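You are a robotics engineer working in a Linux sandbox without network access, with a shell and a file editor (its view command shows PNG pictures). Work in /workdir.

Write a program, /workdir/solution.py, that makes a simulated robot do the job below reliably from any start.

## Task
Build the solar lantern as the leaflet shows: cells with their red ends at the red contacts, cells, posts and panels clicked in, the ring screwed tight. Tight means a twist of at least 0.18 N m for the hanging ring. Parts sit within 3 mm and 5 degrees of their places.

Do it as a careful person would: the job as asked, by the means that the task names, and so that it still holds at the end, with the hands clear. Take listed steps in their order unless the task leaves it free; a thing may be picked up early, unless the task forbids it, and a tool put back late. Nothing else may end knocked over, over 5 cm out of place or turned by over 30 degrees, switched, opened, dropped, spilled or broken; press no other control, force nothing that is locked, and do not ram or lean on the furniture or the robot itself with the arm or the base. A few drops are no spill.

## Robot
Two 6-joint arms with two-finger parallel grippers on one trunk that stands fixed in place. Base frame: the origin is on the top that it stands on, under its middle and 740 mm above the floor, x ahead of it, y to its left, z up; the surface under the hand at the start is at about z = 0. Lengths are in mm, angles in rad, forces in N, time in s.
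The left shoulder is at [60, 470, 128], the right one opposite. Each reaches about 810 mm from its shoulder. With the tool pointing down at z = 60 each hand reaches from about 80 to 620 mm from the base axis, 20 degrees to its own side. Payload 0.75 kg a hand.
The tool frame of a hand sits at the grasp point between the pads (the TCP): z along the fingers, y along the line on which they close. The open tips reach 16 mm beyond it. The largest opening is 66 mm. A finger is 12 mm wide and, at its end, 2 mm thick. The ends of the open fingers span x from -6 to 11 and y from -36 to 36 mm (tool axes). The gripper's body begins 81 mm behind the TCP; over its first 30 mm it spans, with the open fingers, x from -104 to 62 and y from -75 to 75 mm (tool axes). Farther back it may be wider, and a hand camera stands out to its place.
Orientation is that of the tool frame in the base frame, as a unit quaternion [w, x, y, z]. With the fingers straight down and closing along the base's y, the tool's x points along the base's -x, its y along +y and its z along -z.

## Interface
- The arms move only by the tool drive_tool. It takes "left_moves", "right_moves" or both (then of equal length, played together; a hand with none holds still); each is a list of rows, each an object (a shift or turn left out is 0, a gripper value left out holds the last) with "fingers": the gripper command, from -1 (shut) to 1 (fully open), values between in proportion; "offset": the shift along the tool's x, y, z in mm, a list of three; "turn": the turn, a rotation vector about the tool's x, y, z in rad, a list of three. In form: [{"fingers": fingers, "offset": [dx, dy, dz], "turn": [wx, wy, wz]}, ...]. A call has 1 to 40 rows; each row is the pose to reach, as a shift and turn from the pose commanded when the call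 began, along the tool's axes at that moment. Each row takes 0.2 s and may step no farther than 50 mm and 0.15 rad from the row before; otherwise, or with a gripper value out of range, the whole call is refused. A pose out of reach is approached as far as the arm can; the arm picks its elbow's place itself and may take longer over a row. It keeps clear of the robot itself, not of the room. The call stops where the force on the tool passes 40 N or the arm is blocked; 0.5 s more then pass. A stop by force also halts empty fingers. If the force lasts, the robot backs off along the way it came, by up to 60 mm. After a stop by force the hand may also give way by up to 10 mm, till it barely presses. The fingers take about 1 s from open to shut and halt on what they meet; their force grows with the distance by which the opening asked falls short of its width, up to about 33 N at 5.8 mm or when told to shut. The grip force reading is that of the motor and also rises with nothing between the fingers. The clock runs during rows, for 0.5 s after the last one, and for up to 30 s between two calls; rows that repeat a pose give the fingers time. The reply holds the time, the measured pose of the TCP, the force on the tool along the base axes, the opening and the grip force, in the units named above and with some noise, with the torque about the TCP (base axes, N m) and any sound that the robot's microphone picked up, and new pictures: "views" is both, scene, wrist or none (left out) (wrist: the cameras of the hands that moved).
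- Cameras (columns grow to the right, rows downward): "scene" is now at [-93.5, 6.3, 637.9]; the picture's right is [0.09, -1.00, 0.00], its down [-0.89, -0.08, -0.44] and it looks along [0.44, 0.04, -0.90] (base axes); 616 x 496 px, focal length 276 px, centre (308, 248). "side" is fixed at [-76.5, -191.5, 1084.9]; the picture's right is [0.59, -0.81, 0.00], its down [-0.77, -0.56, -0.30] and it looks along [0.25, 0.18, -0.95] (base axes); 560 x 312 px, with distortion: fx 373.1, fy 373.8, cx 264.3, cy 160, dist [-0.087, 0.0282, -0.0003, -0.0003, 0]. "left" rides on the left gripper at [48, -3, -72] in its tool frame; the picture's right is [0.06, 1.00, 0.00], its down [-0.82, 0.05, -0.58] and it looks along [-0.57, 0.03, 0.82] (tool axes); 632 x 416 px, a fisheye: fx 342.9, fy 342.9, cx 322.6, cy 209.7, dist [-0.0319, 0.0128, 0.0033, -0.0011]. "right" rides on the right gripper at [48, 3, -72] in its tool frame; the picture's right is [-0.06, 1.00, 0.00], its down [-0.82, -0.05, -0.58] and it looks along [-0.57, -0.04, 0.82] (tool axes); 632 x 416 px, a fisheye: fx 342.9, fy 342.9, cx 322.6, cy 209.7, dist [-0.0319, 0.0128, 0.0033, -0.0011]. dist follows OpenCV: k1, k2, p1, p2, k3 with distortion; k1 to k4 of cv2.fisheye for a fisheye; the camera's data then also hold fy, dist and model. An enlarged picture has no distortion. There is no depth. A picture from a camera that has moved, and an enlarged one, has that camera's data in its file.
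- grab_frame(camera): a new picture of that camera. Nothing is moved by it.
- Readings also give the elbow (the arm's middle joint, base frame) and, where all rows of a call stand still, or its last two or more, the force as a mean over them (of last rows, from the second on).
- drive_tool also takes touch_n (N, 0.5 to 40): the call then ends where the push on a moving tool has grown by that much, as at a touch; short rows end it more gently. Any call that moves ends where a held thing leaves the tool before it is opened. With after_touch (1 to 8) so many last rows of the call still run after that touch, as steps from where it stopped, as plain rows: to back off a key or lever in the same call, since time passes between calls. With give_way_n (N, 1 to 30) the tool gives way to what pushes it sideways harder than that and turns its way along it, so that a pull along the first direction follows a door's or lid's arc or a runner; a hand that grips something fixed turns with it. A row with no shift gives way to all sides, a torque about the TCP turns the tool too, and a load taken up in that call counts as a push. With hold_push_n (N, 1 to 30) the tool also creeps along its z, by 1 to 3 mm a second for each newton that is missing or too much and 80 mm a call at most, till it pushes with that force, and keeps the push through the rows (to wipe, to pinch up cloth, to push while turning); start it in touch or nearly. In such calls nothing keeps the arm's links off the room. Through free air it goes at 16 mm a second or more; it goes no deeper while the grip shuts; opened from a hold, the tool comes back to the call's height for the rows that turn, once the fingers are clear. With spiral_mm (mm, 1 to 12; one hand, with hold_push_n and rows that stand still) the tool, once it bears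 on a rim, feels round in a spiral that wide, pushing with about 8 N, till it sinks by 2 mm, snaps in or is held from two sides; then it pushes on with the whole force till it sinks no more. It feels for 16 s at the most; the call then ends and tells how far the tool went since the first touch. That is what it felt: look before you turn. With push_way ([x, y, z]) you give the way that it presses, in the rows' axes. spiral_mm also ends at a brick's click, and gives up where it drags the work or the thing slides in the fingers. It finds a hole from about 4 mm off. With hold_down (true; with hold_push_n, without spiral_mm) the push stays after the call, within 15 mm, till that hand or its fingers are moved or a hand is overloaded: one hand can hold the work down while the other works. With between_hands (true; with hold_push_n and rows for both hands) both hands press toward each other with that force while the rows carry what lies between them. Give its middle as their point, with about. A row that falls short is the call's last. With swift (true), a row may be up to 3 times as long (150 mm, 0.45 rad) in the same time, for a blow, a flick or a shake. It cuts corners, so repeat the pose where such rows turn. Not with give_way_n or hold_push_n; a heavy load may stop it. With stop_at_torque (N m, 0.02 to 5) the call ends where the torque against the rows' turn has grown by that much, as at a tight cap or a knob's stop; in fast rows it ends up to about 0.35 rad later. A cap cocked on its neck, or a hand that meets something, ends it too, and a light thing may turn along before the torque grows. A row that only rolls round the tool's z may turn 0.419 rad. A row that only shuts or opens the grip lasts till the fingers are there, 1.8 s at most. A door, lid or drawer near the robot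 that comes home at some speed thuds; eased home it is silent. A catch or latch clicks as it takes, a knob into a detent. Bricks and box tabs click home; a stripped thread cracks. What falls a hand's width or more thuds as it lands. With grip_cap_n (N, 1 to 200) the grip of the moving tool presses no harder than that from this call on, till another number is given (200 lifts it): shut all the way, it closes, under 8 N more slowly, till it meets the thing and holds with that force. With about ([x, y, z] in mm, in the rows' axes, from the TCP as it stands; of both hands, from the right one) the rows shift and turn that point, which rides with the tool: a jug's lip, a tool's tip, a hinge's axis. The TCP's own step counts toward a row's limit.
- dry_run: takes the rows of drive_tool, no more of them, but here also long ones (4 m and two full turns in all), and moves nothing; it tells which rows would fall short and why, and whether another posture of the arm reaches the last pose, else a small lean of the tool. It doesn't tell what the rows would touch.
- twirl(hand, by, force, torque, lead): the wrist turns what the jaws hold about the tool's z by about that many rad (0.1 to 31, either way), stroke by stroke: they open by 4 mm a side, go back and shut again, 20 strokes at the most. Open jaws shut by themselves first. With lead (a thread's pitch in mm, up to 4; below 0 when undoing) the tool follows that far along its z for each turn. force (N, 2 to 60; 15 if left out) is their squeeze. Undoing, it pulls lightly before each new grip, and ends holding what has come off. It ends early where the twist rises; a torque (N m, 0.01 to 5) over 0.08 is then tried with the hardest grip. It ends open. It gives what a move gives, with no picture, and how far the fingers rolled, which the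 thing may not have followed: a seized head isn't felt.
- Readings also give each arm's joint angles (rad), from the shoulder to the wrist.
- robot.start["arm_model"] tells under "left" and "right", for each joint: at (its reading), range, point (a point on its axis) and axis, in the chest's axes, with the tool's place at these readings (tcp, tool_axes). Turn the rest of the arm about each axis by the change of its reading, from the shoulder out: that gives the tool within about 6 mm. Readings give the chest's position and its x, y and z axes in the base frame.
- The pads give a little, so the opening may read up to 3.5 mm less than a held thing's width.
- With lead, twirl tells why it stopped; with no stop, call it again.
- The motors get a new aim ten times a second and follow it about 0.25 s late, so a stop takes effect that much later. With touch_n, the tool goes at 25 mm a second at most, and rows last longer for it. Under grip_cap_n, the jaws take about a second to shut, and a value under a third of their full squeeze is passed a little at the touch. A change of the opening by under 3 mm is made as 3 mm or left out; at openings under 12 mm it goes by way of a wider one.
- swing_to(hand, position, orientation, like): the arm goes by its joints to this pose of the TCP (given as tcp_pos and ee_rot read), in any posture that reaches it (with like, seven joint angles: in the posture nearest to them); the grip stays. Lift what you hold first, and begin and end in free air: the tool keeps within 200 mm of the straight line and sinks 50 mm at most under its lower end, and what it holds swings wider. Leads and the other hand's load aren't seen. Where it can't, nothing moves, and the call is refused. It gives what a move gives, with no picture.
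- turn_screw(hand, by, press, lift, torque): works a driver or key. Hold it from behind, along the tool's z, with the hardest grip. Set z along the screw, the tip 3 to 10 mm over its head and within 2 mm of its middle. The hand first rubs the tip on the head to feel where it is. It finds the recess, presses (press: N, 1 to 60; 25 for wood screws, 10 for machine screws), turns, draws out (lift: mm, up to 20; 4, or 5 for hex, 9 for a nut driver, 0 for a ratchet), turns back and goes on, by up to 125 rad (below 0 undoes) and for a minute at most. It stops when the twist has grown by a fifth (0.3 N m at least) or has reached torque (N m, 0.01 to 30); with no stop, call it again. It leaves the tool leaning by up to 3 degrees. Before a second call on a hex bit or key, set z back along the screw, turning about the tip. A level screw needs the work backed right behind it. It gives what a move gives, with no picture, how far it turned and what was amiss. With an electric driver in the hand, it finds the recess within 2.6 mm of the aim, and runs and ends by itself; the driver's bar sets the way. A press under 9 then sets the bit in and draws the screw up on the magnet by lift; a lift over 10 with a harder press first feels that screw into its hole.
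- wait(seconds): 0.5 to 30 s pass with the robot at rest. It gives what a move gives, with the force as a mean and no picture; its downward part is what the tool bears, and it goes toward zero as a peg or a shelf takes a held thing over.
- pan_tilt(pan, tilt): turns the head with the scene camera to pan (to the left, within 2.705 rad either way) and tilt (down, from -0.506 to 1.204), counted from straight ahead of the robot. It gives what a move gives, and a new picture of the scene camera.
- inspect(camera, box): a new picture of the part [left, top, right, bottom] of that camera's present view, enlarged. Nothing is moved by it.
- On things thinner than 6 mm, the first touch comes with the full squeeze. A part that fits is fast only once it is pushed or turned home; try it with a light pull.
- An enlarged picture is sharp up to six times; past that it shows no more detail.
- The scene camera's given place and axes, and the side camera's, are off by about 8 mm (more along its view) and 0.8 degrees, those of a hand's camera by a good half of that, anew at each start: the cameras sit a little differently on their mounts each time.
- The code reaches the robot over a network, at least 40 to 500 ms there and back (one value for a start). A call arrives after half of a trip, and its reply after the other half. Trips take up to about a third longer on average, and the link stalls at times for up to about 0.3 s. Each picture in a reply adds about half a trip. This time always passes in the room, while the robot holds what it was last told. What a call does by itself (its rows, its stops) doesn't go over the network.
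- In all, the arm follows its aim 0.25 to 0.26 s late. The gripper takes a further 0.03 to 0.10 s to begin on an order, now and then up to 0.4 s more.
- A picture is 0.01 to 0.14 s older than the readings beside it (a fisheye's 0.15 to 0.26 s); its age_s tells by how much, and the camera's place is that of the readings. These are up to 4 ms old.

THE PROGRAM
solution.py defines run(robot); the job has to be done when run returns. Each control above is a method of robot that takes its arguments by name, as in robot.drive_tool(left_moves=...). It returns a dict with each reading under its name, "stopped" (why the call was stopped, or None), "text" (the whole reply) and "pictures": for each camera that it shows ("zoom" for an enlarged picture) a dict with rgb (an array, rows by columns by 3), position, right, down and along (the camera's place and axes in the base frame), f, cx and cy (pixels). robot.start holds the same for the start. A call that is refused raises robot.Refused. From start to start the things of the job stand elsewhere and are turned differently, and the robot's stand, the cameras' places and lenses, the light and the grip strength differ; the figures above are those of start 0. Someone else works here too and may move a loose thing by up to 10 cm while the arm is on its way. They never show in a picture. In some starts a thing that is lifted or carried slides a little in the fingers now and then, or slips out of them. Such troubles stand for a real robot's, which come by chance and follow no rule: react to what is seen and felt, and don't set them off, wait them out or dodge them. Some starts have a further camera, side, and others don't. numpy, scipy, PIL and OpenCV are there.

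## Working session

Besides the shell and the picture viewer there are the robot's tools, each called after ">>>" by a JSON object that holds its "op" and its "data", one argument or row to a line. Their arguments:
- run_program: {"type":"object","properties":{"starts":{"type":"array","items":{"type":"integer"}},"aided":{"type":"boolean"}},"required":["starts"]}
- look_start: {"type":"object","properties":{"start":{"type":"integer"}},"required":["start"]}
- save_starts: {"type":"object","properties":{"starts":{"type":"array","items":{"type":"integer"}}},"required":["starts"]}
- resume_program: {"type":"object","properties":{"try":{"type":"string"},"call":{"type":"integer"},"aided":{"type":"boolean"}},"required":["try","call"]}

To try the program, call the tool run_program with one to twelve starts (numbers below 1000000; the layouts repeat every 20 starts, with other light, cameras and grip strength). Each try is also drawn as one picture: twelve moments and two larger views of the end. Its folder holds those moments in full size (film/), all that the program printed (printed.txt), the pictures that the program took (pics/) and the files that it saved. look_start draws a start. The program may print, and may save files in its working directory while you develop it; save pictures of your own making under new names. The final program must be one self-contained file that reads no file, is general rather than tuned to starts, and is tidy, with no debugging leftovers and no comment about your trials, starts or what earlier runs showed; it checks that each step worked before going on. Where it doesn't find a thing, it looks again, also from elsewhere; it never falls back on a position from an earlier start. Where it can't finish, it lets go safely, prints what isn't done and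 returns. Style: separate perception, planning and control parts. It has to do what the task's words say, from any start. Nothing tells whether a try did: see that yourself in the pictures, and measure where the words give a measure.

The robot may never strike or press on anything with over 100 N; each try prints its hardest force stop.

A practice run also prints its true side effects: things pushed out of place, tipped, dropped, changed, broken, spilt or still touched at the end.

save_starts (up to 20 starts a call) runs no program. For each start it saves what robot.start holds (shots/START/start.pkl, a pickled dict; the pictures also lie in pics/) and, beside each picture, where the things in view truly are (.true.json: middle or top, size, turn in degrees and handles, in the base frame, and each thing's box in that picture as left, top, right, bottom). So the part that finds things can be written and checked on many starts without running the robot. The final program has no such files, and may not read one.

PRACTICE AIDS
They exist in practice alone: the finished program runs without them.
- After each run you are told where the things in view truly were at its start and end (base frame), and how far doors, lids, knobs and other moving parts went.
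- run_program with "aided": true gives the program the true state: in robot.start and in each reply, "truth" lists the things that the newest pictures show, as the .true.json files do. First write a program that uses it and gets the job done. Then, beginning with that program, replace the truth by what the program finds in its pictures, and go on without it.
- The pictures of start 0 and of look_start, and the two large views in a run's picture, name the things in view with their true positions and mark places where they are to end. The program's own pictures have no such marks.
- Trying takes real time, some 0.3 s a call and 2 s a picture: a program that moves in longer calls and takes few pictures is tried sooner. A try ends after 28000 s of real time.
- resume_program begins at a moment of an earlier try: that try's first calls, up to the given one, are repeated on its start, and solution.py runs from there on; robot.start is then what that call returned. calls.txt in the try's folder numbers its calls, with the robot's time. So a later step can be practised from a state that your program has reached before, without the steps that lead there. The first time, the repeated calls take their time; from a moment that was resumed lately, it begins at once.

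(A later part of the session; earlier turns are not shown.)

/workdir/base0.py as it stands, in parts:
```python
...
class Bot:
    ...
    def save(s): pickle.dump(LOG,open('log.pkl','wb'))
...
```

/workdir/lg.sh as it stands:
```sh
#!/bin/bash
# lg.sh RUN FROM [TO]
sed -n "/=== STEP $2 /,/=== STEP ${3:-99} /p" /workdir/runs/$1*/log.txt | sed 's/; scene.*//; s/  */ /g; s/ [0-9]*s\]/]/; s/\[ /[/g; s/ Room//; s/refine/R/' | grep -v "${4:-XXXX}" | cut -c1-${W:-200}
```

>>> {"op": "run_program", "data": {
  "starts": [40,41,42,43,44,45,46,47],
  "aided": true
}}

```text
start 40: the program ran to its end; ended at 1182 s after 715 calls; force stops 0; side effects: none; picture: runs/038_start40/film.png
truly, at the start (base frame, mm): lantern base middle [192.0, -27.0, 80.0], turned -71.0 degrees; lantern deck middle [105.0, -210.0, 22.0], turned -90.0 degrees; led column middle [255.0, -330.0, 36.0], turned -90.0 degrees; mirror cone middle [195.0, -330.0, 15.0], turned -90.0 degrees; wide frosted pane middle [213.0, 332.0, 50.0], turned -89.0 degrees; narrow frosted pane middle [214.0, 222.0, 50.0], turned -89.0 degrees; wide frosted pane middle [273.0, 333.0, 50.0], turned -89.0 degrees; narrow frosted pane middle [274.0, 223.0, 50.0], turned -89.0 degrees; lantern roof middle [230.0, -210.0, 20.0], turned -90.0 degrees; red seal middle [130.0, -330.0, 12.0], turned -90.0 degrees; lantern cell middle [52.0, 330.0, 20.0], turned -89.0 degrees; lantern cell middle [53.0, 220.0, 20.0], turned -89.0 degrees; corner post middle [131.0, 351.0, 55.0], turned -89.0 degrees; corner post middle [132.0, 301.0, 55.0], turned -89.0 degrees; corner post middle [133.0, 251.0, 55.0], turned -89.0 degrees; corner post middle [133.0, 201.0, 55.0], turned -89.0 degrees
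truly, at the end (base frame, mm): lantern base middle [201.0, 13.0, 80.0], turned -70.0 degrees; lantern deck middle [202.0, 13.0, 38.0], turned 110.0 degrees; led column middle [202.0, 13.0, 80.0], turned 65.0 degrees; mirror cone middle [202.0, 13.0, 115.0], turned 85.0 degrees; wide frosted pane middle [236.0, 26.0, 82.0], turned -70.0 degrees; narrow frosted pane middle [105.0, -114.0, 8.0], turned -159.0 degrees; wide frosted pane middle [168.0, 1.0, 82.0], turned -70.0 degrees; narrow frosted pane middle [274.0, 223.0, 50.0], turned -89.0 degrees; lantern roof middle [230.0, -210.0, 20.0], turned -90.0 degrees; red seal middle [130.0, -330.0, 12.0], turned -90.0 degrees; lantern cell middle [183.0, 6.0, 16.0], turned -70.0 degrees; lantern cell middle [222.0, 20.0, 16.0], turned -70.0 degrees; corner post middle [152.0, 44.0, 78.0], turned -71.0 degrees; corner post middle [220.0, 69.0, 78.0], turned -70.0 degrees; corner post middle [184.0, -42.0, 78.0], turned -71.0 degrees; corner post middle [251.0, -18.0, 78.0], turned -70.0 degrees
Step 5: the mirror cone doesn't enter.
Step 12: the narrow pane doesn't go home.
Step 12: the lantern is not in sight.
Step 12: the lantern is not in sight.
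Step 12: the lantern is not in sight.
Step 12: the lantern is not in sight.
Step 12: the lantern is not in sight.
Step 12: the lantern is not in sight.
Step 12: the lantern is not in sight.
done 11 unheard 0

start 41: the program ran to its end; ended at 1608 s after 1063 calls; force stops 0; side effects: none; picture: runs/038_start41/film.png
truly, at the start (base frame, mm): lantern base middle [227.0, -4.0, 80.0], turned -77.0 degrees; lantern deck middle [105.0, -210.0, 22.0], turned -90.0 degrees; led column middle [255.0, -330.0, 36.0], turned -90.0 degrees; mirror cone middle [195.0, -330.0, 15.0], turned -90.0 degrees; wide frosted pane middle [201.0, 335.0, 50.0], turned -88.0 degrees; narrow frosted pane middle [205.0, 225.0, 50.0], turned -88.0 degrees; wide frosted pane middle [261.0, 337.0, 50.0], turned -88.0 degrees; narrow frosted pane middle [265.0, 227.0, 50.0], turned -88.0 degrees; lantern roof middle [230.0, -210.0, 20.0], turned -90.0 degrees; red seal middle [130.0, -330.0, 12.0], turned -90.0 degrees; lantern cell middle [39.0, 328.0, 20.0], turned -88.0 degrees; lantern cell middle [44.0, 218.0, 20.0], turned -88.0 degrees; corner post middle [118.0, 351.0, 55.0], turned -88.0 degrees; corner post middle [120.0, 301.0, 55.0], turned -88.0 degrees; corner post middle [122.0, 251.0, 55.0], turned -88.0 degrees; corner post middle [124.0, 202.0, 55.0], turned -88.0 degrees
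truly, at the end (base frame, mm): lantern base middle [197.0, 18.0, 80.0], turned -79.0 degrees; lantern deck middle [198.0, 18.0, 38.0], turned 101.0 degrees; led column middle [199.0, 18.0, 80.0], turned 144.0 degrees; mirror cone middle [198.0, 18.0, 115.0], turned 160.0 degrees; wide frosted pane middle [233.0, 25.0, 81.0], turned -79.0 degrees; narrow frosted pane middle [207.0, -27.0, 81.0], turned 11.0 degrees; wide frosted pane middle [163.0, 11.0, 81.0], turned -79.0 degrees; narrow frosted pane middle [190.0, 63.0, 81.0], turned 11.0 degrees; lantern roof middle [198.0, 18.0, 130.0], turned -79.0 degrees; red seal middle [198.0, 18.0, 146.0], turned 130.0 degrees; lantern cell middle [177.0, 14.0, 16.0], turned -79.0 degrees; lantern cell middle [219.0, 22.0, 15.0], turned -80.0 degrees; corner post middle [154.0, 56.0, 78.0], turned -79.0 degrees; corner post middle [225.0, 70.0, 78.0], turned -80.0 degrees; corner post middle [171.0, -34.0, 78.0], turned -80.0 degrees; corner post middle [242.0, -21.0, 77.0], turned -79.0 degrees
Step 16: the lantern is not where it was seen.
Step 16: the lantern is not where it was seen.
Step 17: the lantern is not where it was seen.
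done 18 unheard 0

start 42: the program ran to its end; ended at 1660 s after 1102 calls; force stops 0; side effects: none; picture: runs/038_start42/film.png
truly, at the start (base frame, mm): lantern base middle [216.0, 5.0, 80.0], turned -110.0 degrees; lantern deck middle [105.0, -210.0, 22.0], turned -90.0 degrees; led column middle [255.0, -330.0, 36.0], turned -90.0 degrees; mirror cone middle [195.0, -330.0, 15.0], turned -90.0 degrees; wide frosted pane middle [194.0, 336.0, 50.0], turned -90.0 degrees; narrow frosted pane middle [195.0, 226.0, 50.0], turned -90.0 degrees; wide frosted pane middle [254.0, 337.0, 50.0], turned -90.0 degrees; narrow frosted pane middle [255.0, 227.0, 50.0], turned -90.0 degrees; lantern roof middle [230.0, -210.0, 20.0], turned -90.0 degrees; red seal middle [130.0, -330.0, 12.0], turned -90.0 degrees; lantern cell middle [33.0, 335.0, 20.0], turned -90.0 degrees; lantern cell middle [34.0, 225.0, 20.0], turned -90.0 degrees; corner post middle [113.0, 356.0, 55.0], turned -90.0 degrees; corner post middle [113.0, 306.0, 55.0], turned -90.0 degrees; corner post middle [114.0, 256.0, 55.0], turned -90.0 degrees; corner post middle [114.0, 206.0, 55.0], turned -90.0 degrees
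truly, at the end (base frame, mm): lantern base middle [213.0, 34.0, 80.0], turned -114.0 degrees; lantern deck middle [213.0, 34.0, 38.0], turned -114.0 degrees; led column middle [214.0, 34.0, 80.0], turned 67.0 degrees; mirror cone middle [214.0, 34.0, 115.0], turned 71.0 degrees; wide frosted pane middle [246.0, 20.0, 81.0], turned -113.0 degrees; narrow frosted pane middle [195.0, -8.0, 81.0], turned -23.0 degrees; wide frosted pane middle [180.0, 48.0, 81.0], turned -114.0 degrees; narrow frosted pane middle [232.0, 76.0, 81.0], turned -24.0 degrees; lantern roof middle [213.0, 34.0, 130.0], turned -114.0 degrees; red seal middle [214.0, 34.0, 146.0], turned 88.0 degrees; lantern cell middle [195.0, 42.0, 16.0], turned -113.0 degrees; lantern cell middle [233.0, 25.0, 16.0], turned -114.0 degrees; corner post middle [199.0, 90.0, 78.0], turned -114.0 degrees; corner post middle [265.0, 62.0, 77.0], turned -114.0 degrees; corner post middle [162.0, 6.0, 78.0], turned -114.0 degrees; corner post middle [228.0, -23.0, 78.0], turned -116.0 degrees
Step 5: the mirror cone sticks.
Step 14: the grip missed the roof.
done 18 unheard 0

start 43: the program ran to its end; ended at 940 s after 640 calls; force stops 0; side effects: none; picture: runs/038_start43/film.png
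truly, at the start (base frame, mm): lantern base middle [207.0, 27.0, 80.0], turned -92.0 degrees; lantern deck middle [105.0, -210.0, 22.0], turned -90.0 degrees; led column middle [255.0, -330.0, 36.0], turned -90.0 degrees; mirror cone middle [195.0, -330.0, 15.0], turned -90.0 degrees; wide frosted pane middle [208.0, 331.0, 50.0], turned -91.0 degrees; narrow frosted pane middle [207.0, 221.0, 50.0], turned -91.0 degrees; wide frosted pane middle [268.0, 330.0, 50.0], turned -91.0 degrees; narrow frosted pane middle [267.0, 220.0, 50.0], turned -91.0 degrees; lantern roof middle [230.0, -210.0, 20.0], turned -90.0 degrees; red seal middle [130.0, -330.0, 12.0], turned -90.0 degrees; lantern cell middle [47.0, 333.0, 20.0], turned -91.0 degrees; lantern cell middle [45.0, 223.0, 20.0], turned -91.0 degrees; corner post middle [127.0, 352.0, 55.0], turned -91.0 degrees; corner post middle [126.0, 302.0, 55.0], turned -91.0 degrees; corner post middle [126.0, 252.0, 55.0], turned -91.0 degrees; corner post middle [125.0, 202.0, 55.0], turned -91.0 degrees
truly, at the end (base frame, mm): lantern base middle [207.0, 27.0, 80.0], turned -92.0 degrees; lantern deck middle [207.0, 28.0, 38.0], turned 88.0 degrees; led column middle [207.0, 28.0, 80.0], turned 88.0 degrees; mirror cone middle [208.0, 28.0, 115.0], turned 91.0 degrees; wide frosted pane middle [243.0, 27.0, 82.0], turned -92.0 degrees; narrow frosted pane middle [207.0, 221.0, 50.0], turned -91.0 degrees; wide frosted pane middle [171.0, 30.0, 82.0], turned -92.0 degrees; narrow frosted pane middle [94.0, -77.0, 42.0], turned -2.0 degrees; lantern roof middle [230.0, -210.0, 20.0], turned -90.0 degrees; red seal middle [130.0, -330.0, 12.0], turned -90.0 degrees; lantern cell middle [187.0, 28.0, 15.0],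 turned -92.0 degrees; lantern cell middle [229.0, 27.0, 16.0], turned -92.0 degrees; corner post middle [173.0, 75.0, 78.0], turned -93.0 degrees; corner post middle [245.0, 72.0, 78.0], turned -93.0 degrees; corner post middle [170.0, -17.0, 78.0], turned -92.0 degrees; corner post middle [242.0, -19.0, 78.0], turned -92.0 degrees
Step 3: the deck is not where it was seen.
Step 12: the narrow pane is not seen in the fingers.
Step 12: the lantern is not in sight.
Step 12: the lantern is not in sight.
Step 12: the lantern is not in sight.
Step 12: the lantern is not in sight.
Step 12: the lantern is not in sight.
Step 12: the lantern is not in sight.
Step 12: the lantern is not in sight.
done 11 unheard 0

start 44: the program ran to its end; ended at 1022 s after 623 calls; force stops 0; side effects: none; picture: runs/038_start44/film.png
truly, at the start (base frame, mm): lantern base middle [201.0, -4.0, 80.0], turned -90.0 degrees; lantern deck middle [105.0, -210.0, 22.0], turned -90.0 degrees; led column middle [255.0, -330.0, 36.0], turned -90.0 degrees; mirror cone middle [195.0, -330.0, 15.0], turned -90.0 degrees; wide frosted pane middle [211.0, 337.0, 50.0], turned -88.0 degrees; narrow frosted pane middle [214.0, 227.0, 50.0], turned -88.0 degrees; wide frosted pane middle [271.0, 339.0, 50.0], turned -88.0 degrees; narrow frosted pane middle [274.0, 229.0, 50.0], turned -88.0 degrees; lantern roof middle [230.0, -210.0, 20.0], turned -90.0 degrees; red seal middle [130.0, -330.0, 12.0], turned -90.0 degrees; lantern cell middle [49.0, 332.0, 20.0], turned -88.0 degrees; lantern cell middle [53.0, 222.0, 20.0], turned -88.0 degrees; corner post middle [129.0, 355.0, 55.0], turned -88.0 degrees; corner post middle [130.0, 305.0, 55.0], turned -88.0 degrees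; corner post middle [132.0, 255.0, 55.0], turned -88.0 degrees; corner post middle [133.0, 205.0, 55.0], turned -88.0 degrees
truly, at the end (base frame, mm): lantern base middle [204.0, 29.0, 80.0], turned -89.0 degrees; lantern deck middle [205.0, 29.0, 38.0], turned -89.0 degrees; led column middle [204.0, 29.0, 80.0], turned 91.0 degrees; mirror cone middle [204.0, 29.0, 115.0], turned 124.0 degrees; wide frosted pane middle [240.0, 30.0, 82.0], turned -89.0 degrees; narrow frosted pane middle [90.0, -115.0, 7.0], turned 1.0 degrees; wide frosted pane middle [168.0, 28.0, 82.0], turned -89.0 degrees; narrow frosted pane middle [274.0, 229.0, 50.0], turned -88.0 degrees; lantern roof middle [230.0, -210.0, 20.0], turned -90.0 degrees; red seal middle [130.0, -330.0, 12.0], turned -90.0 degrees; lantern cell middle [184.0, 29.0, 16.0], turned -89.0 degrees; lantern cell middle [226.0, 30.0, 16.0], turned -89.0 degrees; corner post middle [168.0, 75.0, 78.0], turned -89.0 degrees; corner post middle [240.0, 76.0, 78.0], turned -89.0 degrees; corner post middle [169.0, -17.0, 78.0], turned -89.0 degrees; corner post middle [241.0, -16.0, 78.0], turned -89.0 degrees
Step 12: the narrow pane is not seen in the fingers.
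Step 12: the lantern is not in sight.
Step 12: the lantern is not in sight.
Step 12: the lantern is not in sight.
Step 12: the lantern is not in sight.
Step 12: the lantern is not in sight.
Step 12: the lantern is not in sight.
Step 12: the lantern is not in sight.
done 11 unheard 0

start 45: the program ran to its end; ended at 1798 s after 985 calls; force stops 0; side effects: none; picture: runs/038_start45/film.png
truly, at the start (base frame, mm): lantern base middle [196.0, 21.0, 80.0], turned -101.0 degrees; lantern deck middle [105.0, -210.0, 22.0], turned -90.0 degrees; led column middle [255.0, -330.0, 36.0], turned -90.0 degrees; mirror cone middle [195.0, -330.0, 15.0], turned -90.0 degrees; wide frosted pane middle [220.0, 337.0, 50.0], turned -91.0 degrees; narrow frosted pane middle [218.0, 227.0, 50.0], turned -91.0 degrees; wide frosted pane middle [280.0, 336.0, 50.0], turned -91.0 degrees; narrow frosted pane middle [278.0, 226.0, 50.0], turned -91.0 degrees; lantern roof middle [230.0, -210.0, 20.0], turned -90.0 degrees; red seal middle [130.0, -330.0, 12.0], turned -90.0 degrees; lantern cell middle [58.0, 341.0, 20.0], turned -91.0 degrees; lantern cell middle [56.0, 231.0, 20.0], turned -91.0 degrees; corner post middle [139.0, 359.0, 55.0], turned -91.0 degrees; corner post middle [138.0, 309.0, 55.0], turned -91.0 degrees; corner post middle [137.0, 259.0, 55.0], turned -91.0 degrees; corner post middle [136.0, 209.0, 55.0], turned -91.0 degrees
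truly, at the end (base frame, mm): lantern base middle [195.0, 20.0, 80.0], turned -103.0 degrees; lantern deck middle [196.0, 20.0, 38.0], turned 77.0 degrees; led column middle [196.0, 21.0, 80.0], turned 77.0 degrees; mirror cone middle [196.0, 20.0, 115.0], turned 139.0 degrees; wide frosted pane middle [161.0, 29.0, 81.0], turned -103.0 degrees; narrow frosted pane middle [206.0, 66.0, 81.0], turned -13.0 degrees; wide frosted pane middle [232.0, 12.0, 81.0], turned -103.0 degrees; narrow frosted pane middle [186.0, -24.0, 81.0], turned -13.0 degrees; lantern roof middle [196.0, 21.0, 130.0], turned -103.0 degrees; red seal middle [196.0, 20.0, 146.0], turned 137.0 degrees; lantern cell middle [176.0, 25.0, 16.0], turned -103.0 degrees; lantern cell middle [217.0, 15.0, 16.0], turned -103.0 degrees; corner post middle [172.0, 73.0, 78.0], turned -103.0 degrees; corner post middle [242.0, 57.0, 78.0], turned -103.0 degrees; corner post middle [151.0, -16.0, 78.0], turned -103.0 degrees; corner post middle [221.0, -32.0, 77.0], turned -103.0 degrees
Step 3: the deck is not where it was seen.
done 18 unheard 0

start 46: the program ran to its end; ended at 1912 s after 1056 calls; force stops 0; side effects: none; picture: runs/038_start46/film.png
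truly, at the start (base frame, mm): lantern base middle [217.0, 59.0, 80.0], turned -81.0 degrees; lantern deck middle [105.0, -210.0, 22.0], turned -90.0 degrees; led column middle [255.0, -330.0, 36.0], turned -90.0 degrees; mirror cone middle [195.0, -330.0, 15.0], turned -90.0 degrees; wide frosted pane middle [204.0, 338.0, 50.0], turned -90.0 degrees; narrow frosted pane middle [203.0, 228.0, 50.0], turned -90.0 degrees; wide frosted pane middle [264.0, 338.0, 50.0], turned -90.0 degrees; narrow frosted pane middle [263.0, 228.0, 50.0], turned -90.0 degrees; lantern roof middle [230.0, -210.0, 20.0], turned -90.0 degrees; red seal middle [130.0, -330.0, 12.0], turned -90.0 degrees; lantern cell middle [42.0, 338.0, 20.0], turned -90.0 degrees; lantern cell middle [42.0, 228.0, 20.0], turned -90.0 degrees; corner post middle [122.0, 358.0, 55.0], turned -90.0 degrees; corner post middle [122.0, 308.0, 55.0], turned -90.0 degrees; corner post middle [122.0, 258.0, 55.0], turned -90.0 degrees; corner post middle [122.0, 208.0, 55.0], turned -90.0 degrees
truly, at the end (base frame, mm): lantern base middle [202.0, 31.0, 80.0], turned -85.0 degrees; lantern deck middle [203.0, 32.0, 38.0], turned 95.0 degrees; led column middle [203.0, 32.0, 80.0], turned 84.0 degrees; mirror cone middle [203.0, 32.0, 115.0], turned 131.0 degrees; wide frosted pane middle [239.0, 36.0, 81.0], turned -85.0 degrees; narrow frosted pane middle [199.0, 78.0, 81.0], turned 4.0 degrees; wide frosted pane middle [167.0, 30.0, 81.0], turned -85.0 degrees; narrow frosted pane middle [207.0, -13.0, 81.0], turned 6.0 degrees; lantern roof middle [204.0, 32.0, 130.0], turned -85.0 degrees; red seal middle [203.0, 31.0, 146.0], turned 69.0 degrees; lantern cell middle [183.0, 30.0, 16.0], turned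 -85.0 degrees; lantern cell middle [225.0, 33.0, 16.0], turned -85.0 degrees; corner post middle [163.0, 75.0, 77.0], turned -84.0 degrees; corner post middle [235.0, 81.0, 78.0], turned -85.0 degrees; corner post middle [172.0, -17.0, 78.0], turned -85.0 degrees; corner post middle [243.0, -10.0, 77.0], turned -85.0 degrees
Step 15: the seal sticks.
done 18 unheard 0

start 47: the program ran to its end; ended at 1979 s after 1059 calls; force stops 0; side effects: none; picture: runs/038_start47/film.png
truly, at the start (base frame, mm): lantern base middle [212.0, -13.0, 80.0], turned -73.0 degrees; lantern deck middle [105.0, -210.0, 22.0], turned -90.0 degrees; led column middle [255.0, -330.0, 36.0], turned -90.0 degrees; mirror cone middle [195.0, -330.0, 15.0], turned -90.0 degrees; wide frosted pane middle [206.0, 340.0, 50.0], turned -88.0 degrees; narrow frosted pane middle [211.0, 230.0, 50.0], turned -88.0 degrees; wide frosted pane middle [266.0, 343.0, 50.0], turned -88.0 degrees; narrow frosted pane middle [270.0, 233.0, 50.0], turned -88.0 degrees; lantern roof middle [230.0, -210.0, 20.0], turned -90.0 degrees; red seal middle [130.0, -330.0, 12.0], turned -90.0 degrees; lantern cell middle [45.0, 333.0, 20.0], turned -88.0 degrees; lantern cell middle [49.0, 223.0, 20.0], turned -88.0 degrees; corner post middle [124.0, 357.0, 55.0], turned -88.0 degrees; corner post middle [126.0, 307.0, 55.0], turned -88.0 degrees; corner post middle [128.0, 257.0, 55.0], turned -88.0 degrees; corner post middle [130.0, 207.0, 55.0], turned -88.0 degrees
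truly, at the end (base frame, mm): lantern base middle [209.0, 26.0, 80.0], turned -78.0 degrees; lantern deck middle [210.0, 26.0, 38.0], turned 102.0 degrees; led column middle [210.0, 27.0, 80.0], turned -168.0 degrees; mirror cone middle [210.0, 26.0, 115.0], turned 174.0 degrees; wide frosted pane middle [245.0, 34.0, 81.0], turned -78.0 degrees; narrow frosted pane middle [219.0, -19.0, 81.0], turned 11.0 degrees; wide frosted pane middle [175.0, 19.0, 81.0], turned -79.0 degrees; narrow frosted pane middle [200.0, 71.0, 81.0], turned 12.0 degrees; lantern roof middle [210.0, 27.0, 130.0], turned -78.0 degrees; red seal middle [210.0, 27.0, 146.0], turned 134.0 degrees; lantern cell middle [189.0, 22.0, 16.0], turned -78.0 degrees; lantern cell middle [231.0, 31.0, 15.0], turned -78.0 degrees; corner post middle [165.0, 64.0, 77.0], turned -78.0 degrees; corner post middle [236.0, 79.0, 77.0], turned -78.0 degrees; corner post middle [184.0, -26.0, 77.0], turned -78.0 degrees; corner post middle [254.0, -11.0, 77.0], turned -78.0 degrees
Step 3: the deck is not where it was seen.
Step 4: the LED column slipped out of the fingers.
done 18 unheard 0
```

```bash
cd /workdir && W=190 ./lg.sh 038_start44 11 11r2 | grep -v "> " | sed -n '8,60p'; echo; W=190 ./lg.sh 038_start43 11 11r1 | grep -v "> " | tail -9; for s in 43 45 47; do grep -B2 "! locate the deck" runs/038_start$s/log.txt | sed 's/  */ /g' | cut -c1-200 | head -2; done
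```

```text
[577] < travel (207.1,-21.3,212.8 y-179.3 l179.6) miss [0.26 1.05 -1.27][0.3 -0.08 0.04] F[-0.2 0.6 1.9] w1.9 load(45.1,0.4,132.7 y-90.0 l0.3)
[579] R [197] narrow pane 0.45/133 ; pinch 0.0 -0.0 -0.0 |0.2 0.0 -0.7
[579] R [198] narrow pane 0.44/132 ; pinch 0.0 0.1 -0.0 |0.2 -0.0 -0.4
[579] ! check_pane the narrow pane is not seen in the fingers
[579] ! size_up the narrow pane is not seen in the fingers
[579] ! enter the narrow pane is not seen in the fingers
[579] ! insert the narrow pane is not seen in the fingers
[579] ! install the narrow pane is not seen in the fingers
[579] === STEP 11r1 call 579
[579] < resting_place (90.0,-80.0,0.0 y-179.3 l0.0) 
[580] < travel (91.3,-80.0,106.1 y-179.3 l179.9) miss [0.38 0.48 -1.95][0.32 0.08 0.24] F[1. -3.3 2.9] w1.9 load(101.9,-116.2,25.0 y-89.7 l0.7)
[581] < slide (91.3,-80.0,79.1 y-179.3 l179.9) 5.00 miss [-0.1 2.61 -3.68][0.69 0.12 -0.13] F[-1.1 12.7 -0.7] w1.9 load(99.1,-116.7,-3.7 y-90.1 l1.0)
[583] < slide (91.3,-80.0,76.1 y-179.3 l179.9) miss [0.37 -0.59 2.08][-0.17 -0.04 0.08] F[0. 3.4 -1.9] w7.6 load(103.5,-116.0,-1.0 y-89.9 l0.2)
[584] < slide (91.3,-80.0,76.1 y-179.3 l179.9) miss [0.47 -1.09 1.48][-0.31 -0.06 -0.03] F[-0.1 -5.5 1. ] w7.6 load(104.2,-115.9,-1.6 y-90.0 l0.1)
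[585] < slide (91.3,-80.0,76.1 y-179.3 l179.9) miss [0.18 0.7 -1.04][0.11 -0.02 -0.05] F[1. -11.8 1.5] w7.6 load(101.8,-116.2,-4.1 y-90.0 l0.5)
[587] < slide (91.6,-77.8,90.2 y-179.3 l179.5) miss [-0.51 -0.46 1.62][-0.14 0.11 -0. ] F[0.4 -8.5 -2.6] w1.9 load(100.5,-116.8,13.5 y-90.0 l0.2)
[588] ! find_lantern the lantern is not in sight
[588] ! recover the lantern is not in sight
[588] === STEP 11r2 call 588

[595] < travel (201.7,-20.1,212.4 y177.5 l179.8) miss [-2.14 -0.37 -1.83][0.25 -0.09 -0.13] F[1.2 -1.4 2.9] w1.8 load(46.3,-2.0,132.2 y-90.1 l0.3)
[597] R [207] narrow pane 0.39/107 ; pinch -0.0 0.4 -0.0 |0.5 -0.0 -0.6
[597] R [208] narrow pane 0.43/108 ; pinch 0.0 0.4 -0.0 |0.3 -0.0 0.5
[597] ! check_pane the narrow pane is not seen in the fingers
[597] ! size_up the narrow pane is not seen in the fingers
[597] ! enter the narrow pane is not seen in the fingers
[597] ! insert the narrow pane is not seen in the fingers
[597] ! install the narrow pane is not seen in the fingers
[597] === STEP 11r1 call 597
[173 286s] > locate right deck
[176 287s] track deck [79, 80] 0.07/39 0.04/17 | 0.30/169 0.03/15 | 0.34/178 0.35/148 | 0.08/41 0.03/13 WIDE => 20.0 -17.6 -0.6 |0.0 -0.1 1.7
[175 351s] > locate right deck
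[178 353s] track deck [78, 79] 0.23/124 0.27/126 | 0.36/203 0.08/39 | 0.39/224 0.36/165 | 0.15/84 0.05/22 WIDE => 14.9 -6.9 0.8 |-0.1 -0.1 -0.2
[201 413s] > locate right deck
[204 414s] track deck [83, 84] 0.04/23 0.04/21 | 0.29/157 0.06/28 | 0.40/196 0.36/178 | 0.03/14 0.02/11 WIDE => 12.6 -14.5 -0.4 |0.4 -0.4 -2.0
```

```bash
cd /workdir && python3 - <<'E'
from PIL import Image
fs=['038_start44/o/0198','038_start43/o/0208','038_start44/o/0199','038_start43/o/0079','038_start43/o/0080','038_start45/o/0079']
import os
ims=[Image.open(f'runs/{f}.jpg') for f in fs if os.path.exists(f'runs/{f}.jpg')]
W=Image.new('RGB',(1500,900))
for k,i in enumerate(ims):
    i.thumbnail((500,450)); W.paste(i,(500*(k%3),450*(k//3)))
W.save('v/a.png')
E
for s in 43 45 47; do grep -A14 "! locate the deck" runs/038_start$s/log.txt | grep "found\|confirm deck\|track deck" | sed 's/  */ /g' | cut -c1-160; grep -m1 "^.*truth:" runs/038_start$s/log.txt | cut -c1-170; done; tail -n 12 runs/038_start44/log.txt | cut -c1-200; grep -n "track deck" runs/038_start44/log.txt | tail -3 | cut -c1-200
```

```text
[92 155s] truth: deck [-6.21 -0.55  0.02] y-0.2; base [-5.21 -1.33  1.  ] y-0.2; roof [-6.11 -1.1   2.27] y-0.3; wide pane [-4.98 -1.34 -0.68] y-0.2; narrow pane [-4.38 -
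[92 186s] truth: deck [ 0.04 -0.46  0.02] y-0.7; base [ 3.54 -2.06  1.  ] y-0.3; roof [ 0.12 -2.06  2.27] y-0.7; wide pane [ 7.34 -2.06 -0.64] y-1.4; wide pane [ 6.6  -1.
[92 192s] truth: deck [-3.96  2.01  0.02] y-0.4; base [-3.53  1.63  1.  ] y-0.7; roof [-3.72  1.98  2.27] y-0.4; narrow pane [-0.45  2.22 -0.57] y0.0; narrow pane [-1.94 
[615 1004s]    > set_down left (90.0,-80.0,0.0 y-179.2 l0.0)
[616 1005s]     < slide (91.2,-80.3,78.9 y-179.2 l179.7)  miss [ 0.    1.36 -1.94][ 0.52  0.08 -0.07] F[ 0.5  9.3 -0.1] w1.9 load(100.6,-116.5,-2.0 y-89.9 l0.9)
[617 1007s]     < slide (91.2,-80.3,72.9 y-179.2 l179.7)  miss [-0.11  0.25  3.1 ][-0.05 -0.    0.18] F[ 0.9 -8.2  1.6] w1.9 load(102.4,-116.6,-3.0 y-89.7 l0.3)
[618 1008s]     < relax  F[-0.1  2.5 -2.3] w1.9 load(102.3,-116.7,-2.9 y-89.7 l0.3)
[618 1008s]     > let_go left None (89.8,-79.7,0.0 y-179.0 l0.0)
[620 1012s]      < slide (90.8,-79.8,116.2 y-179.0 l179.6)  miss [-0.29 -0.32 -2.69][-0.04  0.06 -0.01] F[-0.2  5.2 -0.2] w10.8
[621 1014s]  > withdraw left
[622 1022s]  < travel Room (340.0,423.1,240.0 y170.5 l180.0)  miss [1.6  0.12 1.55][ 0.01 -0.22  0.1 ] F[ 6.7 -2.4  2.9] w27.8
[622 1022s]  > put_away right
[622 1022s]  > withdraw right
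[623 1022s] TRUE base (204.0,29.0,0.0 y-89.0 l0.0) lantern base [0. 0.] z0.0 y0 t0; lantern deck [0. 1.] z24.0 y0 t0; led column [0. 0.] z52.0 y-180 t0; mirror cone [0. 0.] z108.0 y-147 t0; wide frost
[623 1022s] end call 623 real 968
680:[606 980s]   track deck [203] 0.37/300 | 0.37/299 | 0.37/299  => -1.0 0.1 -0.4 |0.1 -0.0 -0.2
687:[607 980s]   track deck [204] 0.36/289 | 0.35/290 | 0.35/287  => -1.0 0.1 -0.4 |0.1 0.0 -0.2
701:[614 998s]   track deck [205] 0.35/289 | 0.36/289 | 0.36/289  => -1.0 0.0 -0.4 |0.1 -0.0 -0.2
```

View /workdir/v/a.png

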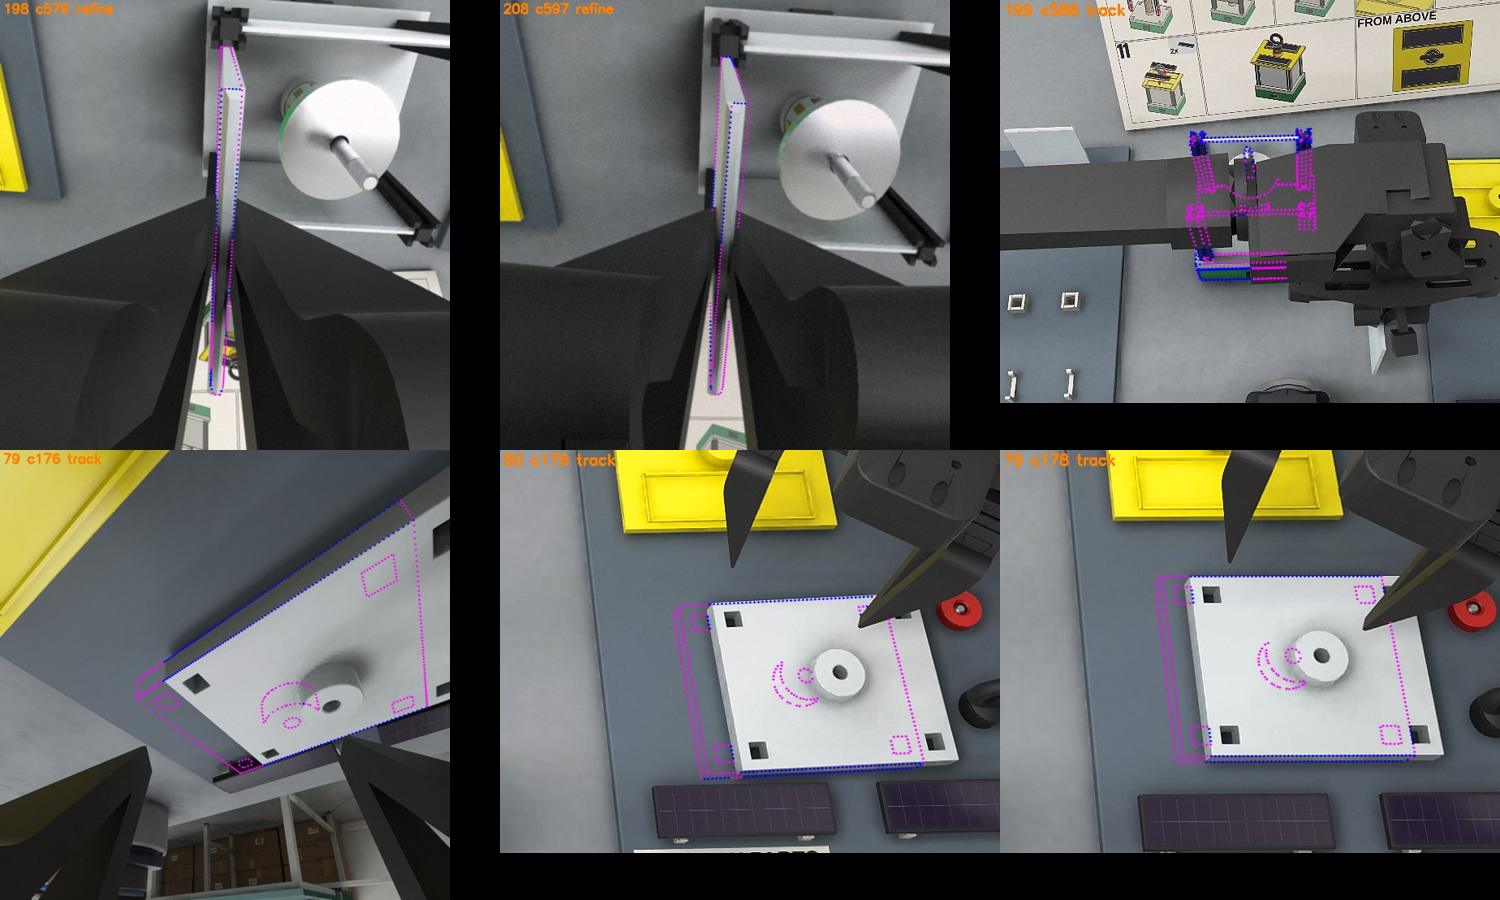

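```bash
cd /workdir && W=150 ./lg.sh 038_start40 11 11r1 | grep -v "> \|! " | tail -32 | sed 's/\]\[[^]]*\]/]/; s/(.*l1[0-9.]*)//'; echo CONE40;  W=190 ./lg.sh 038_start40 4 4r1 | grep -v "> \|! \|slide" | tail -24 | sed 's/\]\[[^]]*\]/]/; s/dip ([^)]*)/dip/'
```

```text
[634] < fetch left 
[635] < travel  miss [-1.32 1.31 -4.57] F[-5.5 17. -6.4] w1.9 load(43.2,-1.0,129.4 y89.8 l0.9)
[637] R [214] narrow pane 0.63/175 ; pinch -0.0 0.1 -0.0 |-0.0 0.0 0.3
[637] R [215] narrow pane 0.62/179 ; pinch 0.0 -0.1 0.0 |-0.1 0.0 -0.1
[638] < slide  miss [0.96 -0.07 2.44] F[-0.8 2.6 -5.1] w1.9 load(46.9,0.6,136.4 y90.1 l0.3)
[641] R [216, 217] deck 0.74/184, post 0.79/158, post 0.91/129, post 0.93/143, post 0.76/283, narrow pane 0.91/93 ; base -1.2 -0.0 1.5 |0.0 -0.1 0.0
[642] < slide  miss [1.57 -0.34 -0.36] F[6.5 -19.1 6.4] w1.9 load(46.4,1.4,134.6 y90.2 l0.9)
[643] < slide 
[644] < dip  7 miss [-0.39 1.2 7.48] droop[-3.51 -1.33] F[-3.6 10.4 -4.9] w1.9 load(44.8,0.1,131.5 y90.0 l0.5)
[647] R [218, 219] deck 0.76/189, post 0.83/144, post 0.90/132, post 0.92/138, post 0.83/263, narrow pane 0.85/88 ; base -0.2 -0.2 1.5 |0.1 -0.1 0.0
[648] < dip  3.50 miss [-0.15 0.36 3.7 ] droop[-2.96 -0.53] F[-3.7 11.9 -4.8] w1.9 load(45.7,0.1,127.7 y90.0 l0.2)
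[649] < dip  -4.50 miss [0.04 -1.11 -0.39] droop[-2.96 -0.53] F[1.8 -3.2 4.4] w1.9 load(47.1,-0.2,123.6 y90.1 l0.2)
[650] < dip  -7 miss [-0.1 -0.88 -3.79] droop[-2.96 -0.53] F[0.5 -3.7 4. ] w1.9 load(46.9,-0.3,120.2 y89.9 l0.3)
[650] < enter True 
[651] < slide  miss [0.56 0.5 0.99] F[4.8 -18.8 5.4] w1.9 load(45.8,0.8,113.0 y90.0 l0.0)
[652] < slide  miss [-0.25 0.43 1.29] F[4.1 -10. 0.4] w1.9 load(46.0,-0.2,90.3 y90.0 l0.4)
[653] < slide  miss [-0.7 0.33 -1.41] F[-2.4 8.4 -0.3] w1.9 load(45.7,-0.7,47.6 y90.0 l0.2)
[654] < slide  miss [-0.19 -0.57 4.59] F[3. -8. 12.6] w1.9 load(47.1,-0.6,47.6 y90.1 l0.5)
[657] R [220, 221] deck 0.84/399, post 0.90/126, post 0.89/134, post 0.93/177, post 0.82/368, narrow pane 0.19/7 ; base 0.5 -0.4 0.2 |0.0 -0.1 -0.1
[658] < relax F[-0.5 0.2 -0.5] w1.9 load(46.7,-0.0,48.9 y90.2 l0.5)
[658] < lower False 
[659] < slide  miss [-0.13 0.9 0.4 ] F[-3.1 14.8 -3.4] w1.9 load(45.2,0.2,49.4 y90.0 l0.1)
[660] < slide  miss [0.08 -0.4 5.51] F[1.1 -6.5 11.3] w1.9 load(47.2,-0.2,48.5 y90.0 l0.6)
[663] R [222, 223] deck 0.84/399, post 0.84/122, post 0.88/133, post 0.92/176, post 0.81/364, narrow pane 0.17/7 ; base 0.2 -0.1 -0.0 |0.0 -0.0 -0.1
[664] < relax F[-0.6 1. -1.5] w1.9 load(46.6,0.1,48.9 y90.1 l0.6)
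[664] < lower False 
[665] < slide  miss [0.19 0.94 1.47] F[-3.1 11.2 -3.1] w1.9 load(45.3,0.6,50.5 y90.0 l0.1)
[666] < slide  miss [0.5 -0.15 6.07] F[-0.4 2.4 8.7] w1.9 load(47.1,0.5,49.1 y90.0 l0.6)
[669] R [224, 225] deck 0.84/402, post 0.91/122, post 0.86/133, post 0.95/181, post 0.79/351, narrow pane 0.22/9 ; base 0.3 0.2 0.2 |0.1 -0.1 0.0
[670] < relax F[-0.4 2.3 -2.3] w1.9 load(46.7,0.2,48.8 y90.0 l0.5)
[670] < lower False 
[670] === STEP 11r1 call 670
CONE40
[669] R [224, 225] deck 0.84/402, post 0.91/122, post 0.86/133, post 0.95/181, post 0.79/351, narrow pane 0.22/9 ; base 0.3 0.2 0.2 |0.1 -0.1 0.0
[670] < relax F[-0.4 2.3 -2.3] w1.9 load(46.7,0.2,48.8 y90.0 l0.5)
[670] < lower False 
[670] === STEP 11r1 call 670
[671] < resting_place (90.0,-80.0,0.0 y-160.0 l0.0) 
[673] < travel (91.4,-79.5,106.0 y-160.0 l180.0) miss [-1.29 -0.2 1.53] F[-1.6 14.6 -2.7] w1.9 load(47.9,-137.3,30.4 y-89.8 l0.3)
[680] === STEP 11r2 call 680
[681] === STEP 11r3 call 681
[681] < resting_place (90.0,-80.0,0.0 y-160.1 l0.0) 
[682] < travel (91.5,-79.7,105.9 y-160.1 l179.8) miss [-0.56 0.45 -0.29] F[0.3 17.5 -3.4] w1.9 load(46.8,-136.3,28.6 y-89.9 l0.3)
[688] === STEP 11r4 call 688
[689] === STEP 11r5 call 689
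[689] < resting_place (90.0,-80.0,0.0 y19.9 l0.0) 
[691] < travel (88.8,-80.3,106.3 y19.9 l179.8) miss [-1.34 -0.7 4.14] F[1. 2.1 -4.1] w1.9 load(48.3,-137.8,33.0 y89.8 l0.5)
[698] === STEP 11r6 call 698
[699] === STEP 11r7 call 699
[699] < resting_place (90.0,-80.0,0.0 y20.1 l0.0) 
[700] < travel (88.7,-80.6,106.6 y20.1 l179.9) miss [-0.2 0.15 -1.81] F[-0.4 16.2 -3.2] w1.9 load(47.6,-136.1,27.1 y90.3 l0.1)
[706] < resting_place (90.0,-80.0,0.0 y20.1 l0.0) 
[707] < travel (88.7,-80.9,86.0 y20.1 l179.7) miss [-0.31 0.05 -0.4 ] F[0.9 -2.6 3.6] w1.9 load(47.3,-136.1,8.5 y90.2 l0.2)
[710] < relax F[-0.6 5.5 -3. ] w1.9 load(46.9,-136.3,-1.2 y90.3 l0.2)
[714] < travel (340.0,422.9,240.0 y170.5 l180.0) miss [0.94 1.23 -0.87] F[6.8 -3.1 3.9] w27.9
[715] TRUE base (201.0,13.0,0.0 y-70.0 l0.0) lantern base [0. 0.] z0.0 y0 t0; lantern deck [0. 1.] z24.0 y-180 t0; led column [0. 1.] z52.0 y135 t0; mirror cone [0. 1.] z108.0 y155 t0; wide 
[715] end call 715 real 1121
```

```bash
cd /workdir && f(){ W=200 ./lg.sh $1 $2 $2r1 | grep -v "> \|! " | tail -$3 | sed 's/\]\[[^]]*\]/]/; s/dip ([^)]*)/dip/; s/slide ([^)]*)/slide/'; }; echo CONE42; f 038_start42 4 11; echo ROOF42; f 038_start42 13 6; echo SEAL46; f 038_start46 14 11; echo L41; grep -B1 "! sight\|! size_up the lantern\|! enter the lantern\|! lower the lantern" runs/038_start41/log.txt | grep " refine" | sed 's/  */ /g' | cut -c1-220; echo COL47; f 038_start47 3 5; grep "found" runs/038_start47/log.txt | tail -1 | cut -c1-200
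```

```text
CONE42
[1095] < press int64 16.33 F[-1.6 -6. 15.1] w0.0
[1096] CALL drive_tool None ['heard: snap']
[1096] < press int64 24.30 F[0.5 8.4 22.8] w0.0
[1097] < relax F[-0.9 -5.3 -2. ] w0.0
[1098] < slide miss [0.09 0.44 -0.66] F[-2. -12.2 -3.9] w0.0
[1098] clicks 8
[1098] TRUE base (213.0,34.0,0.0 y-114.0 l0.0) 
[1100] < slide miss [-0.92 0.58 0.45] F[-1.6 -10.4 -4.5] w5.9
[1101] < travel (340.0,-423.0,240.0 y-170.5 l180.0) miss [0.86 1.1 1.46] F[5.2 0.9 2.8] w5.9
[1102] TRUE base (213.0,34.0,0.0 y-114.0 l0.0) lantern base [0. 0.] z0.0 y0 t0; lantern deck [0. 0.] z24.0 y0 t0; led column [-0. 1.] z52.0 y-179 t0; mirror cone [-0. 1.] z108.0 y-175 t0; wide frosted
[1102] end call 1102 real 1681
ROOF42
[1098] clicks 8
[1098] TRUE base (213.0,34.0,0.0 y-114.0 l0.0) 
[1100] < slide miss [-0.92 0.58 0.45] F[-1.6 -10.4 -4.5] w5.9
[1101] < travel (340.0,-423.0,240.0 y-170.5 l180.0) miss [0.86 1.1 1.46] F[5.2 0.9 2.8] w5.9
[1102] TRUE base (213.0,34.0,0.0 y-114.0 l0.0) lantern base [0. 0.] z0.0 y0 t0; lantern deck [0. 0.] z24.0 y0 t0; led column [-0. 1.] z52.0 y-179 t0; mirror cone [-0. 1.] z108.0 y-175 t0; wide frosted
[1102] end call 1102 real 1681
SEAL46
[1049] < press int64 18.31 F[0.4 0.4 18.3] w0.0
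[1050] CALL drive_tool None ['heard: snap']
[1050] < press int64 20.78 F[-1.1 -2.5 20.6] w0.0
[1051] < relax F[-0.3 -1. -1.2] w0.0
[1052] < slide miss [0.08 -0.08 0.5 ] F[-0.6 -0.1 -4.2] w0.0
[1052] clicks 8
[1052] TRUE base (202.0,31.0,0.0 y-85.0 l0.0) 
[1054] < slide miss [0.79 -0.14 1.13] F[0.8 0.6 -4.3] w6.1
[1055] < travel (340.0,-422.8,240.0 y-170.5 l180.0) miss [0.14 -0.27 -1.65] F[6.3 2.6 1. ] w6.1
[1056] TRUE base (202.0,31.0,0.0 y-85.0 l0.0) lantern base [0. 0.] z0.0 y0 t0; lantern deck [-1. 1.] z24.0 y-180 t0; led column [-1. 1.] z52.0 y169 t0; mirror cone [-1. 1.] z108.0 y-144 t0; wide frost
[1056] end call 1056 real 1789
L41
[790 1152s] refine [263, 264] base 0.06/19, roof 0.32/128, seal 0.64/102, ring 0.40/26 ; base 0.1 -0.1 0.5 |-0.2 0.4 0.2; scene 0.3 0.9 0.8 |-0.0 0.0 -0.0
[803 1167s] refine [270, 271] base 0.05/16, roof 0.32/129, seal 0.65/104, ring 0.43/28 ; base 0.1 -0.4 0.8 |-0.1 0.3 0.2; scene 0.3 0.8 0.6 |-0.0 0.0 -0.0
[973 1472s] refine [289, 290] roof 0.25/163, solar panel 0.75/290 ; base -3.3 1.1 -0.3 |0.1 0.1 -1.9; scene -1.3 1.4 0.2 |-0.0 -0.0 -0.0; pinch 0.0 -0.0 -0.2 |-0.3 -0.2 0.1
COL47
[1055] TRUE base (209.0,26.0,0.0 y-78.0 l0.0) 
[1057] < slide miss [1.16 0.8 1. ] F[1.4 -1.1 -3.5] w6.0
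[1058] < travel (340.0,-423.0,240.0 y-170.5 l180.0) miss [-0.53 0.46 -0.5 ] F[7.7 1.7 3.3] w6.0
[1059] TRUE base (209.0,26.0,0.0 y-78.0 l0.0) lantern base [0. 0.] z0.0 y0 t0; lantern deck [0. 1.] z24.0 y-180 t0; led column [-1. 1.] z52.0 y-90 t0; mirror cone [0. 1.] z108.0 y-108 t0; wide frosted
[1059] end call 1059 real 1895
[281 559s]   found 1 of 1 [110, 111, 112] LED column(262.9,-302.8,7.9 y-7.0 l0.1)
```

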